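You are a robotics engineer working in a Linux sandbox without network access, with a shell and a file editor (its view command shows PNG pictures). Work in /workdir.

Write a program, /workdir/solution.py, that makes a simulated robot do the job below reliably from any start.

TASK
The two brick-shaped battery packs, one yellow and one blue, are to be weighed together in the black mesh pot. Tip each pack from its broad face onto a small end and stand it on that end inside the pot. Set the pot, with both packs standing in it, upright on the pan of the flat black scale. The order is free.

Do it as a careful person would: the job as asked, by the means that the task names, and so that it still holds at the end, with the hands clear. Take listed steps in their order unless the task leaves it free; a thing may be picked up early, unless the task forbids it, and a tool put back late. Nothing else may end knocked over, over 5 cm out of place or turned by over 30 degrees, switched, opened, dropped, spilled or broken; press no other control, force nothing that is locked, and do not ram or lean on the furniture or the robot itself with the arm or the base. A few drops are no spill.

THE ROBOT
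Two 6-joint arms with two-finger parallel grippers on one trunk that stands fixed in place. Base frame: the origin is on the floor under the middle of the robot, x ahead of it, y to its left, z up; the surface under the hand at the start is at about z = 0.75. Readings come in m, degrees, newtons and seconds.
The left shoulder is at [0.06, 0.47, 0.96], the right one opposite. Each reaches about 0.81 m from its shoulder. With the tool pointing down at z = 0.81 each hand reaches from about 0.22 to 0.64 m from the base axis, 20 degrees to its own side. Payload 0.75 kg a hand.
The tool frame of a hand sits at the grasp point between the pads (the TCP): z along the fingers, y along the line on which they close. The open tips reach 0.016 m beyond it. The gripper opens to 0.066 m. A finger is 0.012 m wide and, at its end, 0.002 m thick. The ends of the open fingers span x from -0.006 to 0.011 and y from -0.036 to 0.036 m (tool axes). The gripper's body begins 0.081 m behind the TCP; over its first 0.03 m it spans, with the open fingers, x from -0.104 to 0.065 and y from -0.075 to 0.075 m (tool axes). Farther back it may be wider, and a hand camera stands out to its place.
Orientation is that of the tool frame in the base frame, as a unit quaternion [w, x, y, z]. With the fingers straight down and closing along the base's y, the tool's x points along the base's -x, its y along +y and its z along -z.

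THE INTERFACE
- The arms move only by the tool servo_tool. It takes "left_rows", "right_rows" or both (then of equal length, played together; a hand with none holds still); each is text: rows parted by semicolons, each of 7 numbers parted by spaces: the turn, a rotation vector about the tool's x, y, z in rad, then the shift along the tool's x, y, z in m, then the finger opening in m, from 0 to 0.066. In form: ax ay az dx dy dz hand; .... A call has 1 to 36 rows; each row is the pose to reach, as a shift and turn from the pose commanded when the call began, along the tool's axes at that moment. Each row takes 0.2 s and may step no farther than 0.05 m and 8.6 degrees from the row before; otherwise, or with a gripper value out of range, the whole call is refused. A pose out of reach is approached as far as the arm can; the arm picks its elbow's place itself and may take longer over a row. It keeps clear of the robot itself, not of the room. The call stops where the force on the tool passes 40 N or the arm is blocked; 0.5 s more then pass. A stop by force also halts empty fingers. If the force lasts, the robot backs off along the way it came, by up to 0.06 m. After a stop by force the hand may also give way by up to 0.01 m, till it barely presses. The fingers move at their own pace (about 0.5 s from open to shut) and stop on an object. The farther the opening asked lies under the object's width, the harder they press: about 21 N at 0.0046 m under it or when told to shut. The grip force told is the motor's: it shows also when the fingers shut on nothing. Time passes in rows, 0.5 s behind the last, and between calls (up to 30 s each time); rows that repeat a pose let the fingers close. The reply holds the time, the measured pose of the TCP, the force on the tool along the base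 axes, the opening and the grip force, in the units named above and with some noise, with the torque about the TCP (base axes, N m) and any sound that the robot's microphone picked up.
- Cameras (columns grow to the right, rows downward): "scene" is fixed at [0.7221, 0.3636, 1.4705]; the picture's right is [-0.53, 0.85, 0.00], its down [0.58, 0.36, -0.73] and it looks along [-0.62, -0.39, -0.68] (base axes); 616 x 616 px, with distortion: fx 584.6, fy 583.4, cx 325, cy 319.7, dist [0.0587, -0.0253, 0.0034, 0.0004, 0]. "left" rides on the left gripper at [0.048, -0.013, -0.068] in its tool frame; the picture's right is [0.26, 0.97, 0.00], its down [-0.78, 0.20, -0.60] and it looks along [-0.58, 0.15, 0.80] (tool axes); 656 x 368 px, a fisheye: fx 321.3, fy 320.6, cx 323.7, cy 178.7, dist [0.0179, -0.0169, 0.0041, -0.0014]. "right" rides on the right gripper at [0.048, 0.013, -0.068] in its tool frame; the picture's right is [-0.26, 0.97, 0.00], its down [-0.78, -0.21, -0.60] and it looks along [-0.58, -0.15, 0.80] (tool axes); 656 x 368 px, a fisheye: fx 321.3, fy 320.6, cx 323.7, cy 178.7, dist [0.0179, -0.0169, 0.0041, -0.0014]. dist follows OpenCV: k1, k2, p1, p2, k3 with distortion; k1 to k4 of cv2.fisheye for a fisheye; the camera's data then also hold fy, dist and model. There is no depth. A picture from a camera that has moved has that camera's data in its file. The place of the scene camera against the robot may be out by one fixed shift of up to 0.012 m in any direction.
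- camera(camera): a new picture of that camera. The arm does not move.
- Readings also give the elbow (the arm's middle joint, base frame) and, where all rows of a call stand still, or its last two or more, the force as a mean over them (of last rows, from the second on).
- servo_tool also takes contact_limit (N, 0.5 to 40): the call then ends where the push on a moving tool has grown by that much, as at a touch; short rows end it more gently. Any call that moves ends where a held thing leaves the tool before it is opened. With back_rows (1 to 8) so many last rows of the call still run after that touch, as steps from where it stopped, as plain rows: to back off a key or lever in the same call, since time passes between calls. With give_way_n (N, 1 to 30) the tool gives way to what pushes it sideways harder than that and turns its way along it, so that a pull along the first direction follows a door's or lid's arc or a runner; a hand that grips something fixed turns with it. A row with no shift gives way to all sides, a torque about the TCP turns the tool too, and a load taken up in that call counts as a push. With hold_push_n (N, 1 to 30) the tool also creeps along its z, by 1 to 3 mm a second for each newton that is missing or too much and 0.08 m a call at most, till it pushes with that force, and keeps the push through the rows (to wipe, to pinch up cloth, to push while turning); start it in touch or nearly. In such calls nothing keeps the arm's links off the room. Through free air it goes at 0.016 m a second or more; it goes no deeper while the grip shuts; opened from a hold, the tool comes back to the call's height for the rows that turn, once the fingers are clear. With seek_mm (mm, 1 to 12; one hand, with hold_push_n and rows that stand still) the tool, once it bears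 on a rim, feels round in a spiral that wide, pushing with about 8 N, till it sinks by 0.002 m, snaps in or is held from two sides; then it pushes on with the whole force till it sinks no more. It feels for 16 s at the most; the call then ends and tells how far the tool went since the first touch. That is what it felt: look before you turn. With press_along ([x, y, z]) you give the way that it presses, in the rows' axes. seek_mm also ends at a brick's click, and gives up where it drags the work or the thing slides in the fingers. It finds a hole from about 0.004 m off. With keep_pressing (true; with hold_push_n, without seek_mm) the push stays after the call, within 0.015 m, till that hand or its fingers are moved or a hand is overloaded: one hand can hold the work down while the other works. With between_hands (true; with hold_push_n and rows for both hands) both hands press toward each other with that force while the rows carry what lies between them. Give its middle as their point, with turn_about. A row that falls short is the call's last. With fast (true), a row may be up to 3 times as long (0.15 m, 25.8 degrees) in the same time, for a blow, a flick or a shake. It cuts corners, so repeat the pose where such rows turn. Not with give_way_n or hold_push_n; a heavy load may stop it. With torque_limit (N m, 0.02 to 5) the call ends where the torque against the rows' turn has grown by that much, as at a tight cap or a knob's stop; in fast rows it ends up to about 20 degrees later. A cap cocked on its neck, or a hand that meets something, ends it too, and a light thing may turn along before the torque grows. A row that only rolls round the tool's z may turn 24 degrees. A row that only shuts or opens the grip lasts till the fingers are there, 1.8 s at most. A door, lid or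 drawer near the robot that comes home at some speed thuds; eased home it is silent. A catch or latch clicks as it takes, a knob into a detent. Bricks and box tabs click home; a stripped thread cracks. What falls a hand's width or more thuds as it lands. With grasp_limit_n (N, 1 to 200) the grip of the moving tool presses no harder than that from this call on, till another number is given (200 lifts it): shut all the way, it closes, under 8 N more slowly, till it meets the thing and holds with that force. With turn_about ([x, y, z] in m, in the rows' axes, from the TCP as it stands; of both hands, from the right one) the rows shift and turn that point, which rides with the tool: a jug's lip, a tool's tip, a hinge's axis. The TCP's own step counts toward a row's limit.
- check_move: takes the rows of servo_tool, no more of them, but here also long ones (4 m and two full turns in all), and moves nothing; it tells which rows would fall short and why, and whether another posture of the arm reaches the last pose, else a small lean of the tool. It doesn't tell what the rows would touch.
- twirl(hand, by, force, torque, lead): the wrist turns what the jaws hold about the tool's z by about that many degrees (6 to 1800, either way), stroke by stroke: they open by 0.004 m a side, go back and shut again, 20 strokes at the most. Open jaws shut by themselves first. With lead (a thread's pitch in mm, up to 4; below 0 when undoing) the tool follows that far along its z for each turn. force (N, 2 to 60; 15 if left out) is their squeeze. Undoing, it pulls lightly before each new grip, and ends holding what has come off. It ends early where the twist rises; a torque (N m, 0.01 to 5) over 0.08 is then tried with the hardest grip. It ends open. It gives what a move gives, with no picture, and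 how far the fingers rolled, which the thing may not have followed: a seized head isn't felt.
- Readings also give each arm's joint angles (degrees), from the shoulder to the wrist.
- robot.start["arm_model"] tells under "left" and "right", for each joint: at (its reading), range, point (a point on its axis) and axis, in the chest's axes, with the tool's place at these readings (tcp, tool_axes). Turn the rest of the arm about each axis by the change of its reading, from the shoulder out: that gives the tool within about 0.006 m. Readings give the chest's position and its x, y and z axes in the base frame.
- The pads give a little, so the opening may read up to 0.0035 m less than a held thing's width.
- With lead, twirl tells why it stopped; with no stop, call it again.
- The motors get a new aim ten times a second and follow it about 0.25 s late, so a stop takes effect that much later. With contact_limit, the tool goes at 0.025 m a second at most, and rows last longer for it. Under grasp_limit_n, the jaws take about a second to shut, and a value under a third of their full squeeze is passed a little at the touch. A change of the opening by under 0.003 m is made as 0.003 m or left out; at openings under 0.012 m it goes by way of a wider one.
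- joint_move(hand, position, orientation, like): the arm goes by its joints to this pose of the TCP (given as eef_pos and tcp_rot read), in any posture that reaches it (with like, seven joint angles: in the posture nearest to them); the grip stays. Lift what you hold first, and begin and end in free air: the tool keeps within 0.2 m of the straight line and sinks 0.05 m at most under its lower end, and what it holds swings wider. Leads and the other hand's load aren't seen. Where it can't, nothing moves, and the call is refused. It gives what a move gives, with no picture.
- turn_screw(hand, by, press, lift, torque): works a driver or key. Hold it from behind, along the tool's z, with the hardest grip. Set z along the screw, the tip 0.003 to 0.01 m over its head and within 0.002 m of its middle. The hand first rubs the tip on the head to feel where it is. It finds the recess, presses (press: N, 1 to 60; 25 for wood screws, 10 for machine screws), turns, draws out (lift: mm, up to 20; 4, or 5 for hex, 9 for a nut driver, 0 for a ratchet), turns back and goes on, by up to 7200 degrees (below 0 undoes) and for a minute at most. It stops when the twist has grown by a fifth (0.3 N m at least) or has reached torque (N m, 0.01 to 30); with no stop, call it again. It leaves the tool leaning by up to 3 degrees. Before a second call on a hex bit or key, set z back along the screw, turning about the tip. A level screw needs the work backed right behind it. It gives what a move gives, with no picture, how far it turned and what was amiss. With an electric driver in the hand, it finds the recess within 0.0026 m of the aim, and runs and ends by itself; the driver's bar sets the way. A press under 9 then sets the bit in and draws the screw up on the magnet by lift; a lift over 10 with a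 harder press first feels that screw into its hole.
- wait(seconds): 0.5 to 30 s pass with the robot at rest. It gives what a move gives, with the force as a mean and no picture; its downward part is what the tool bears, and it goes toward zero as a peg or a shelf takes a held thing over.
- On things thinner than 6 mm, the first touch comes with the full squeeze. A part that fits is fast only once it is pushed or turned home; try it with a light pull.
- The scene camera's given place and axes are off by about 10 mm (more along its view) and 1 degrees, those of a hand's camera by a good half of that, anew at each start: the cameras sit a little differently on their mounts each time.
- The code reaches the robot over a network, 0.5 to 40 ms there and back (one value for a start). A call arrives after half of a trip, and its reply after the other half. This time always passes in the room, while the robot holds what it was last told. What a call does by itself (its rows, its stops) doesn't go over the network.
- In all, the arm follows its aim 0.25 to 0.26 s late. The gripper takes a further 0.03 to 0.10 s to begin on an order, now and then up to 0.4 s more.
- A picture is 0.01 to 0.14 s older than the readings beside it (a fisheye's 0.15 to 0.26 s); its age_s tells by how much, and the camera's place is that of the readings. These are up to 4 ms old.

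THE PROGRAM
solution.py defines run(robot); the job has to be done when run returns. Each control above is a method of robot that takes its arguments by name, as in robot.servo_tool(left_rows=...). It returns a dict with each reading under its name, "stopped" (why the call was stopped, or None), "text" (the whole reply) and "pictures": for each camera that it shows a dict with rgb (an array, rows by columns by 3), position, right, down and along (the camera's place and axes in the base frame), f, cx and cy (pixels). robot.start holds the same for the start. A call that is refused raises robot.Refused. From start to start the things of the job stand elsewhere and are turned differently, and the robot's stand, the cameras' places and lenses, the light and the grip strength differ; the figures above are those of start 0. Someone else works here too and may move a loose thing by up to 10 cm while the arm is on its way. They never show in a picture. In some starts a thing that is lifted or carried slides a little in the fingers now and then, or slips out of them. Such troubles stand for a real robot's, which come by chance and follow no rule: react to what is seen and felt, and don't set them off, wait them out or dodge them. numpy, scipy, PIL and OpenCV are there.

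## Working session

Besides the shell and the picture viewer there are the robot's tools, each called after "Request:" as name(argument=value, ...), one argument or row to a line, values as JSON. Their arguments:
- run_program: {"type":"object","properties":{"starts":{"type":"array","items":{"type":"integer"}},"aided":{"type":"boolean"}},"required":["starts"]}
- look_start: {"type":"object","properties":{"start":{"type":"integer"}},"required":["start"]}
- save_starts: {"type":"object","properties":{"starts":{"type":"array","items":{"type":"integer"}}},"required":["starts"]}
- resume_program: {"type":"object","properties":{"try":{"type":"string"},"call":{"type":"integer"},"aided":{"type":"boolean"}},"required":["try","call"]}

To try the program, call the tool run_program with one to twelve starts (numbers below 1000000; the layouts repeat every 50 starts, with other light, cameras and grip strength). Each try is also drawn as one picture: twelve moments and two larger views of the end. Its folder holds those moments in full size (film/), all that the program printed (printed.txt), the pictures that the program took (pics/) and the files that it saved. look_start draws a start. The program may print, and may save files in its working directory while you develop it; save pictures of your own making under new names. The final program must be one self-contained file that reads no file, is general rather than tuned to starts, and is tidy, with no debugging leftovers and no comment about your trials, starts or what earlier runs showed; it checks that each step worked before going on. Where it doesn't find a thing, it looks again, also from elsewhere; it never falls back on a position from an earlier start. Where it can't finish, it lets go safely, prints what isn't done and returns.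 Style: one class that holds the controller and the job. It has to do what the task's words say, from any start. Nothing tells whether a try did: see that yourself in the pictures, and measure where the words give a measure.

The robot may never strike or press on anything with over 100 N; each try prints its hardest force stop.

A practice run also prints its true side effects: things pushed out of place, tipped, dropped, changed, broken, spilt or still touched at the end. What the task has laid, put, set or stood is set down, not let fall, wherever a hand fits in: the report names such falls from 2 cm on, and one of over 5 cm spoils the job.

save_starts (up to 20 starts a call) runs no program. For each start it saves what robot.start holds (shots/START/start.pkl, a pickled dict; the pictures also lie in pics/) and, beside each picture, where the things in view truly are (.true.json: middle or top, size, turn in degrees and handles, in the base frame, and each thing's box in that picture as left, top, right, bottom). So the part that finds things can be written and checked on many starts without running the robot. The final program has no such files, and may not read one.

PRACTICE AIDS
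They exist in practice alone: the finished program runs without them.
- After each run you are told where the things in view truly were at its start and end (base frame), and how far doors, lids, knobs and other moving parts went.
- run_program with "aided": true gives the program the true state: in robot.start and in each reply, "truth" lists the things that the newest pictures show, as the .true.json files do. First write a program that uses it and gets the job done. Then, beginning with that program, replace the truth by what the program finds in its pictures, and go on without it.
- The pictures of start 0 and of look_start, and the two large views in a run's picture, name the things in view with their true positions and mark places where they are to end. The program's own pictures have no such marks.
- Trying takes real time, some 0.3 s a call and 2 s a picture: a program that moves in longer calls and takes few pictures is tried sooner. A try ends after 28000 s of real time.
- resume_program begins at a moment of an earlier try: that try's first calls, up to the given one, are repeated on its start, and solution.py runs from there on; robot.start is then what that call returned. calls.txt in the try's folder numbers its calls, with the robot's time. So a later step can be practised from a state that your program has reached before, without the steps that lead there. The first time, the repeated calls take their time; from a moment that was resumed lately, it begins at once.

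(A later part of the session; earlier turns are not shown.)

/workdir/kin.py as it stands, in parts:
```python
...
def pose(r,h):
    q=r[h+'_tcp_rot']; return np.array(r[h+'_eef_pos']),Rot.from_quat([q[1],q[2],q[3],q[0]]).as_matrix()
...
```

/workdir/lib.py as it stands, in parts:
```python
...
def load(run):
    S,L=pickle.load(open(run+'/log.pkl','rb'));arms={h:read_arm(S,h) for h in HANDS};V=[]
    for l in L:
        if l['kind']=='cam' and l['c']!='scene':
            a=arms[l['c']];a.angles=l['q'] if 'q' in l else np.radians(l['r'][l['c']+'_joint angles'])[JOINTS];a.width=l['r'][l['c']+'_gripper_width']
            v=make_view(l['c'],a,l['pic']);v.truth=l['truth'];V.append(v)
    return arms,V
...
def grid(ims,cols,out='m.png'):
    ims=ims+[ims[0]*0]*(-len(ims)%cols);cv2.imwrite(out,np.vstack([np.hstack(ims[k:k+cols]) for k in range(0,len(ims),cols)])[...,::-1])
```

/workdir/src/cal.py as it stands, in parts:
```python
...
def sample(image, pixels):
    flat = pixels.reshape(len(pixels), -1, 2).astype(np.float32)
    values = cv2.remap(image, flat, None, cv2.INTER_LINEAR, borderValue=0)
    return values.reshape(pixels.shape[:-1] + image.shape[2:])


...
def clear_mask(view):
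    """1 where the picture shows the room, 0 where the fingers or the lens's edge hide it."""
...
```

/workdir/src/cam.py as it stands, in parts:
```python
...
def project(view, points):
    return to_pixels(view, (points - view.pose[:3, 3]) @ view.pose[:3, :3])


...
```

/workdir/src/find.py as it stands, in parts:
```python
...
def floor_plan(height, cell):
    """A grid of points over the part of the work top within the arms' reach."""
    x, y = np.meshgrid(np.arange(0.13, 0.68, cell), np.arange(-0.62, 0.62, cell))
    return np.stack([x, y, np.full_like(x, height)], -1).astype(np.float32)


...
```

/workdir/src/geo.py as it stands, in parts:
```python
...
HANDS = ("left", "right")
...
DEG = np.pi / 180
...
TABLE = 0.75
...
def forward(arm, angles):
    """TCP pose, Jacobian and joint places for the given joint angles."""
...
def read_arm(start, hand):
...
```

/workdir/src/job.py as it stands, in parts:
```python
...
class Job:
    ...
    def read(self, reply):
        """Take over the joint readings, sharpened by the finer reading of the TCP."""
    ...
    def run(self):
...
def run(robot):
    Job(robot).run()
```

Request:
run_program(
  starts=[1,3],
)

```text
start 1: the program ran to its end; ended at 121 s after 65 calls; force stops 0; side effects: none; picture: runs/012_start1/film.png
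truly, at the start (base frame, m): yellow battery pack middle [0.352, -0.354, 0.76], turned 12.0 degrees; pen pot top [0.391, 0.054, 0.754], turned 111.0 degrees; blue battery pack middle [0.373, 0.209, 0.76], turned 38.0 degrees; pen pot middle [0.391, 0.054, 0.799], turned 111.0 degrees; parts scale pan top [0.368, -0.12, 0.768], turned -90.0 degrees; parts scale tare button middle [0.264, -0.175, 0.769], slid to -0.0 (shut 0.0, open 0.002); parts scale middle [0.35, -0.12, 0.759], turned -90.0 degrees; brushless motor middle [0.499, 0.168, 0.762], turned -70.0 degrees; brushless motor middle [0.512, 0.119, 0.762], turned -25.0 degrees; brushless motor middle [0.549, 0.166, 0.762], turned 60.0 degrees; orange propeller middle [0.505, 0.025, 0.753], turned -62.0 degrees; brushless motor middle [0.531, 0.074, 0.762], turned -170.0 degrees; orange propeller middle [0.523, -0.023, 0.753], turned 13.0 degrees; throttle dial middle [0.682, -0.226, 0.787], turned to 0.0 degrees (shut 0.0, open 180.0); usb stick middle [0.593, -0.005, 0.754], turned -75.0 degrees; steel parts dish middle [0.638, 0.1, 0.771], turned -90.0 degrees
truly, at the end (base frame, m): yellow battery pack middle [0.352, -0.354, 0.76], turned 12.0 degrees; pen pot top [0.391, 0.054, 0.754], turned 111.0 degrees; blue battery pack middle [0.373, 0.209, 0.76], turned 38.0 degrees; pen pot middle [0.391, 0.054, 0.799], turned 111.0 degrees; parts scale pan top [0.368, -0.12, 0.768], turned -90.0 degrees; keypad point key middle [0.574, 0.419, 0.755], slid to -0.0 (shut 0.0, open 0.001); keypad enter key middle [0.584, 0.401, 0.756], slid to -0.0 (shut 0.0, open 0.001); keypad three key middle [0.592, 0.42, 0.756], slid to -0.0 (shut 0.0, open 0.001); keypad two key middle [0.591, 0.439, 0.756], slid to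 -0.0 (shut 0.0, open 0.001); keypad zero key middle [0.573, 0.447, 0.755], slid to -0.0 (shut 0.0, open 0.001); keypad six key middle [0.61, 0.421, 0.757], slid to -0.0 (shut 0.0, open 0.001); keypad five key middle [0.609, 0.439, 0.757], slid to -0.0 (shut 0.0, open 0.001); keypad one key middle [0.591, 0.457, 0.756], slid to -0.0 (shut 0.0, open 0.001); wireless mouse middle [0.614, 0.357, 0.765], turned -87.0 degrees; keypad four key middle [0.609, 0.458, 0.757], slid to -0.0 (shut 0.0, open 0.001); mouse main button middle [0.639, 0.371, 0.768], slid to -0.0 (shut 0.0, open 0.001)
truly, parts that move: parts scale tare button slides from 0 (shut) to 2 (open) mm: -0 at the start, -0 to -0 on the way, -0 at the end; throttle dial turns from 0 (shut) to 180 (open) degrees: 0 at the start, 0 to 0 on the way, 0 at the end; keypad enter key slides from 0 (shut) to 1 (open) mm: -0 at the start, -0 to -0 on the way, -0 at the end; keypad point key slides from 0 (shut) to 1 (open) mm: -0 at the start, -0 to -0 on the way, -0 at the end; keypad zero key slides from 0 (shut) to 1 (open) mm: -0 at the start, -0 to -0 on the way, -0 at the end; right arrow key slides from 0 (shut) to 1 (open) mm: -0 at the start, -0 to -0 on the way, -0 at the end; down arrow key slides from 0 (shut) to 1 (open) mm: -0 at the start, -0 to -0 on the way, -0 at the end; keypad three key slides from 0 (shut) to 1 (open) mm: -0 at the start, -0 to -0 on the way, -0 at the end
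................................................................................................................................................................................................................................................................................................................................................................................................................................................................................................................................................................................................................................................................................................................................................................................................................................................................................................................................................................................................................................................................................................................................................................................................................................................................................................................................................................................................................................................................................................................................................................................................................................................................................................................................................................................................................................................................................................................................................................................................................................................................................................................................................................................................................................................................................................................................................................................................................................................................................................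...................................................................................................

start 3: the program ran to its end; ended at 121 s after 65 calls; force stops 0; side effects: none; picture: runs/012_start3/film.png
truly, at the start (base frame, m): yellow battery pack middle [0.479, -0.293, 0.76], turned -115.0 degrees; pen pot top [0.412, 0.107, 0.754], turned 176.0 degrees; blue battery pack middle [0.305, 0.344, 0.76], turned -66.0 degrees; pen pot middle [0.412, 0.107, 0.799], turned 176.0 degrees; parts scale pan top [0.418, -0.12, 0.768], turned -90.0 degrees; parts scale middle [0.4, -0.12, 0.759], turned -90.0 degrees; parts scale tare button middle [0.314, -0.175, 0.769], slid to -0.0 (shut 0.0, open 0.002); orange propeller middle [0.573, -0.023, 0.753], turned 13.0 degrees; orange propeller middle [0.555, 0.025, 0.753], turned -62.0 degrees; usb stick middle [0.643, -0.005, 0.754], turned -75.0 degrees; brushless motor middle [0.581, 0.074, 0.762], turned -170.0 degrees; brushless motor middle [0.548, 0.168, 0.762], turned -70.0 degrees; brushless motor middle [0.562, 0.119, 0.762], turned -25.0 degrees; throttle dial middle [0.732, -0.226, 0.787], turned to 0.0 degrees (shut 0.0, open 180.0); brushless motor middle [0.599, 0.166, 0.762], turned 60.0 degrees; alcohol spray trigger middle [0.804, -0.015, 0.93], turned to -0.0 degrees (shut 0.0, open 20.0)
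truly, at the end (base frame, m): yellow battery pack middle [0.479, -0.293, 0.76], turned -115.0 degrees; pen pot top [0.412, 0.107, 0.754], turned 176.0 degrees; blue battery pack middle [0.305, 0.344, 0.76], turned -66.0 degrees; pen pot middle [0.412, 0.107, 0.799], turned 176.0 degrees; parts scale pan top [0.418, -0.12, 0.768], turned -90.0 degrees; keypad enter key middle [0.634, 0.401, 0.756], slid to -0.0 (shut 0.0, open 0.001); wireless mouse middle [0.664, 0.357, 0.765], turned -87.0 degrees; mouse main button middle [0.689, 0.371, 0.768], slid to -0.0 (shut 0.0, open 0.001); mouse menu button middle [0.69, 0.347, 0.767], slid to -0.0 (shut 0.0, open 0.001); right shift key middle [0.637, 0.555, 0.756], slid to -0.0 (shut 0.0, open 0.001); rainbow paint tube middle [0.779, 0.433, 0.813], turned -100.0 degrees; insulating tape middle [0.682, 0.275, 0.759], turned -90.0 degrees; printer door middle [0.745, -0.622, 0.915], turned to 0.0 degrees (shut 0.0, open 115.0); gift card middle [0.819, 0.448, 0.822], turned 5.0 degrees; wireless keyboard middle [0.662, 0.598, 0.755], turned -88.0 degrees; throttle dial middle [0.732, -0.226, 0.787], turned to 0.0 degrees (shut 0.0, open 180.0)
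truly, parts that move: parts scale tare button slides from 0 (shut) to 2 (open) mm: -0 at the start, -0 to -0 on the way, -0 at the end; throttle dial turns from 0 (shut) to 180 (open) degrees: 0 at the start, 0 to 0 on the way, 0 at the end; alcohol spray trigger turns from 0 (shut) to 20 (open) degrees: -0 at the start, -0 to -0 on the way, -0 at the end; keypad enter key slides from 0 (shut) to 1 (open) mm: -0 at the start, -0 to -0 on the way, -0 at the end; right shift key slides from 0 (shut) to 1 (open) mm: -0 at the start, -0 to -0 on the way, -0 at the end; mouse main button slides from 0 (shut) to 1 (open) mm: -0 at the start, -0 to -0 on the way, -0 at the end; mouse menu button slides from 0 (shut) to 1 (open) mm: -0 at the start, -0 to -0 on the way, -0 at the end; printer door turns from 0 (shut) to 115 (open) degrees: 0 at the start, 0 to 0 on the way, 0 at the end
..................................................................................................................................................................................................................................................................................................................................................................................................................................................................................................................................................................................................................................................................................................................................................................................................................................................................................................................................................................................................................................................................................................................................................................................................................................................................................................................................................................................................................................................................................................................................................................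.................................................................................................................................................................................................................................................................................................................................................................................................................................................................................................................................................................................................................................................................................................................................................................................................................................................................................................................................................................................................................................
```

```bash
cd /workdir && cat > d3.py <<'E'
exec(open('lib.py').read())
for run in('012_start1','012_start3'):
  O=pickle.load(open(f'runs/{run}/band.pkl','rb'))
  for h in HANDS:
    print(run,h)
    for k in range(0,len(O),6):
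        L=[o[h][1]/DEG for o in O[k:k+6]];q=O[k][h][0]/DEG
        if run.endswith('1') and h=='right':print(np.int32(q),'hi',L[0],L[1]-L[0],L[2]-L[1],'lo',L[3])
        elif k in(0,18,24,36):print(np.int32(q),'hi',L[2],'lo',L[5])
E
python d3.py
```

```text
012_start1 left
[45  9 94 11 91 44] hi [0.31 0.61 0.47 0.14 0.03 0.28] lo [-0.12 -0.93 -0.36 -0.27 -0.27 -0.02]
[ 28  42  52   1 104  -1] hi [ 0.22  0.33  0.37 -0.15  0.02  0.17] lo [-0.08 -1.99  0.38 -0.65 -0.35 -0.13]
[42 24 85 16 79 78] hi [0.23 0.67 0.26 0.03 0.4  0.56] lo [-0.23 -1.32 -0.32 -0.36 -0.09 -0.14]
[  17   20  112   71   69 -122] hi [ 0.09  0.49  0.38 -0.15 -0.19  0.33] lo [-0.19 -1.13 -0.47 -0.43 -0.31 -0.17]
012_start1 right
[45  9 94 11 91 44] hi [0.27 0.77 0.21 0.22 0.35 0.26] [-0.04  0.01 -0.08  0.03  0.01 -0.  ] [-0.1   0.03  0.17  0.2   0.06 -0.2 ] lo [-0.09 -1.32 -0.47 -0.06 -0.23 -0.04]
[ 18 -13 133   2  65 -32] hi [ 0.05  0.74  0.55 -0.44  0.27  0.54] [-0.   -0.07 -0.06 -0.    0.    0.  ] [-0.05  0.1  -0.12  0.14  0.19 -0.5 ] lo [-0.05 -0.6  -0.93 -0.54 -0.16  0.24]
[ 29  15 104 -29  72 -68] hi [ 0.1   0.77  0.24 -0.22  0.44  0.03] [ 0.01 -0.07  0.02 -0.09 -0.1  -0.  ] [-0.03  0.28 -0.15  0.12  0.08  0.1 ] lo [-0.07 -1.48 -0.45 -0.5  -0.19 -0.17]
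[ 28  42  52   1 105  -1] hi [ 0.2   0.46  0.59 -0.17  0.03  0.25] [-0.   -0.06 -0.01 -0.   -0.03 -0.  ] [-0.05  0.1  -0.49 -0.12  0.31 -0.2 ] lo [ 0.01 -2.36  0.07 -0.56 -0.48  0.05]
[42 23 84 15 79 79] hi [ 0.17  0.58  0.72  0.44 -0.18 -0.14] [-0.01 -0.04 -0.04  0.   -0.02 -0.  ] [ 0.04  0.16 -0.23 -0.14  0.32  0.3 ] lo [-0.05 -1.47 -0.78 -0.17  0.05  0.26]
[ 54  22  86 -12  77 -81] hi [0.4  0.57 0.71 0.36 0.05 0.22] [-0.04 -0.03 -0.1  -0.08  0.01 -0.  ] [-0.13  0.09 -0.13 -0.02 -0.02  0.1 ] lo [-0.1  -1.86 -0.43 -0.05 -0.06 -0.38]
[  16   20  112   70   69 -122] hi [ 0.32  0.74  0.5   0.34 -0.08  0.23] [-0.01 -0.02 -0.03  0.01 -0.    0.  ] [-0.25  0.11  0.02 -0.12  0.2  -0.3 ] lo [-0.13 -1.68 -0.57 -0.48 -0.46 -0.07]
[ 76  23 107 -61  77 128] hi [ 0.25  0.58  0.44  0.41  0.12 -0.02] [-0.   -0.03 -0.24 -0.02 -0.   -0.1 ] [0.11 0.29 0.05 0.23 0.17 0.2 ] lo [-0.35 -1.91 -0.28 -0.   -0.8  -0.32]
[10 30 71  2 83  9] hi [ 0.31  0.63  0.18 -0.6   0.44  0.49] [-0.01 -0.04 -0.04 -0.   -0.08  0.  ] [-0.07 -0.24  0.25  0.12 -0.32 -0.1 ] lo [ 0.13 -2.32  0.   -0.89 -0.47  0.39]
012_start3 left
[45  8 94 11 91 44] hi [0.21 1.09 0.03 0.14 0.44 0.26] lo [ 0.   -1.45 -0.42 -0.26 -0.17  0.06]
[ 28  42  52   1 104  -1] hi [ 0.2   0.41  0.33 -0.27  0.09  0.56] lo [-0.02 -1.98  0.01 -0.68 -0.34  0.06]
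[42 24 85 16 78 79] hi [0.2  0.65 0.34 0.11 0.33 0.45] lo [-0.09 -1.78 -0.35 -0.28 -0.05 -0.05]
[  17   20  113   71   69 -123] hi [ 0.18  0.64  0.17 -0.27 -0.07  0.64] lo [-0.11 -1.66 -0.37 -0.55 -0.4  -0.06]
012_start3 right
[45  9 94 11 91 44] hi [0.04 0.92 0.15 0.25 0.32 0.16] lo [ 0.01 -0.82 -0.46  0.04 -0.16 -0.04]
[ 28  42  52   1 104  -1] hi [0.21 0.62 0.31 0.03 0.24 0.45] lo [-0.04 -1.99  0.25 -0.59 -0.32  0.05]
[42 23 85 16 79 79] hi [ 0.31  1.04 -0.05  0.01  0.41  0.45] lo [-0.13 -1.12 -0.61 -0.06 -0.38 -0.05]
[  17   20  112   71   69 -122] hi [ 0.21  0.84  0.51  0.04 -0.18  0.25] lo [-0.23 -0.92 -0.5  -0.46 -0.41 -0.25]
```

```bash
cd /workdir && cat > d3.py <<'E'
exec(open('lib.py').read())
S=pickle.load(open('shots/1/start.pkl','rb'));E=[];Q=[]
for run in('012_start1','012_start3'):
  O=pickle.load(open(f'runs/{run}/band.pkl','rb'))
  for h in HANDS:
    a=read_arm(S,h)
    for k in range(0,len(O),6):
        L=[o[h][1] for o in O[k:k+6]];J=forward(a,O[k][h][0])[1]
        for i in(2,5):
            E.append(J@(L[i]-L[i-1])*[1000,1000,1000,57.3,57.3,57.3]);Q.append((L[i]-L[i-1])/DEG*(1 if i==2 else -1))
E=np.array(E);Q=np.array(Q);print(E.std(0),np.abs(E).max(0));print(Q.mean(0),Q.std(0));print(np.corrcoef(Q.T));print(np.sort(.3-Q[:,2]));print(np.sort(.3-Q[:,5]));print(np.sort(.3-Q[:,0]))
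E
python d3.py; grep -c . runs/012_start1/calls.txt; python - <<'E'
import pickle
arms,V,T,M,C=pickle.load(open('/workdir/runs/011_start1/job.pkl','rb'))
print(M[-3][1])
E
```

```text
[0.73 0.66 0.81 0.16 0.2  0.18] [2.31 2.15 2.2  0.45 0.65 0.45]
[-0.    0.02 -0.03  0.02 -0.01 -0.02] [0.14 0.16 0.22 0.16 0.2  0.23]
[[ 1.   -0.06  0.03 -0.38 -0.04  0.57]
 [-0.06  1.   -0.62  0.05  0.56 -0.  ]
 [ 0.03 -0.62  1.    0.21 -0.63 -0.01]
 [-0.38  0.05  0.21  1.   -0.11 -0.4 ]
 [-0.04  0.56 -0.63 -0.11  1.    0.07]
 [ 0.57 -0.   -0.01 -0.4   0.07  1.  ]]
[0.01 0.03 0.03 0.04 0.04 0.05 0.06 0.07 0.09 0.1  0.1  0.11 0.13 0.13 0.13 0.17 0.17 0.19 0.2  0.2  0.2  0.21 0.21 0.21 0.23 0.23 0.25 0.25 0.25 0.27 0.27 0.28 0.28 0.28 0.28 0.29 0.29 0.3  0.3
 0.31 0.31 0.32 0.32 0.33 0.35 0.36 0.37 0.37 0.39 0.4  0.4  0.41 0.41 0.42 0.42 0.42 0.42 0.43 0.45 0.47 0.53 0.53 0.54 0.58 0.59 0.61 0.67 0.74 0.79 0.82 0.93 1.16]
[-0.1 -0.  -0.  -0.  -0.  -0.   0.   0.   0.   0.   0.1  0.1  0.1  0.1  0.1  0.1  0.1  0.1  0.1  0.2  0.2  0.2  0.2  0.2  0.2  0.2  0.2  0.2  0.2  0.2  0.2  0.2  0.3  0.3  0.3  0.3  0.3  0.3  0.3
  0.3  0.3  0.3  0.3  0.4  0.4  0.4  0.4  0.4  0.4  0.4  0.4  0.4  0.4  0.5  0.5  0.5  0.5  0.5  0.6  0.6  0.6  0.6  0.6  0.6  0.6  0.6  0.6  0.7  0.7  0.8  0.9  1. ]
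[0.03 0.1  0.11 0.11 0.11 0.15 0.15 0.16 0.16 0.17 0.17 0.17 0.17 0.18 0.19 0.2  0.21 0.21 0.21 0.22 0.23 0.24 0.24 0.24 0.25 0.26 0.26 0.26 0.27 0.27 0.27 0.28 0.28 0.28 0.28 0.29 0.29 0.3  0.3
 0.31 0.31 0.32 0.33 0.33 0.33 0.34 0.34 0.34 0.34 0.35 0.35 0.35 0.35 0.35 0.36 0.36 0.37 0.37 0.38 0.4  0.4  0.41 0.42 0.43 0.44 0.45 0.46 0.47 0.5  0.55 0.6  1.01]
65
{'stopped': None, 'time_s': 107.2, 'left_eef_pos': [0.2795, 0.4398, 0.9906], 'left_tcp_rot': [-0.088, 0.002, 0.996, -0.007], 'left_contact_force': [0.6, -0.4, 0.3], 'left_mean force': [0.71, -0.1, -0.7], 'left_moment': [-0.02, -0.03, 0.02], 'left_gripper_width': 0.0659, 'left_grasp_force': 0.1, 'left_joint angles': [6.2, -17.6, 0.0, 122.4, 1.8, 85.1, 5.6], 'left_elbow': [0.0259, 0.4742, 1.2639], 'right_eef_pos': [0.2843, -0.4348, 0.9881], 'right_tcp_rot': [-0.076, -0.019, 0.997, 0.028], 'right_contact_force': [5.8, 1.1, 0.9], 'right_mean force': [6.48, 1.42, 1.25], 'right_moment': [0.07, 0.13, -0.04], 'right_gripper_width': 0.0659, 'right_grasp_force': 0.0, 'right_joint angles': [5.5, -17.5, 0.0, 122.8, 3.9, 83.3, 2.6], 'right_elbow': [0.027, -0.4731, 1.2641], "right joints allow a turn about the tool's z of": [170.0, -170.0], 'chest position': [0.0001, -0.0, 0.9601], 'chest axes': [[1.0, 0.0, 0.0], [0.0, 1.0, 0.0], [0.0, 0.0, 1.0]]}
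```

```bash
cd /workdir && cat > d4.py <<'E'
exec(open('lib.py').read())
ims=[]
for run in sys.argv[1:]:
    arms,V,T,M,C=pickle.load(open(f'runs/{run}/job.pkl','rb'))
    plan=floor_plan(TABLE+.005,.002);tot=0;w=1e-3
    for v in V[:24]:
        v.clear=clear_mask(v);px=project(v,plan);s=sample(v.clear,px)*np.clip(3*(v.pose[2,3]-TABLE)/np.linalg.norm(plan-v.pose[:3,3],axis=-1)-1.5,0,1)**3
        tot=tot+sample(v.rgb,px)*s[...,None];w=w+s
    im=np.uint8((tot/w[...,None]/255)**.7*255)
    c=C[(np.int32((plan[...,1]+.8)/.004),np.int32(plan[...,0]/.004))]>0
    im2=im.copy();im2[c,0]=np.minimum(im2[c,0].astype(int)+70,255)
    ims+=[np.rot90(im2[::-1],1)[:,::-1]]
grid(ims,2)
E
python d4.py 011_start1 010_start3
```

```text
(no output)
```

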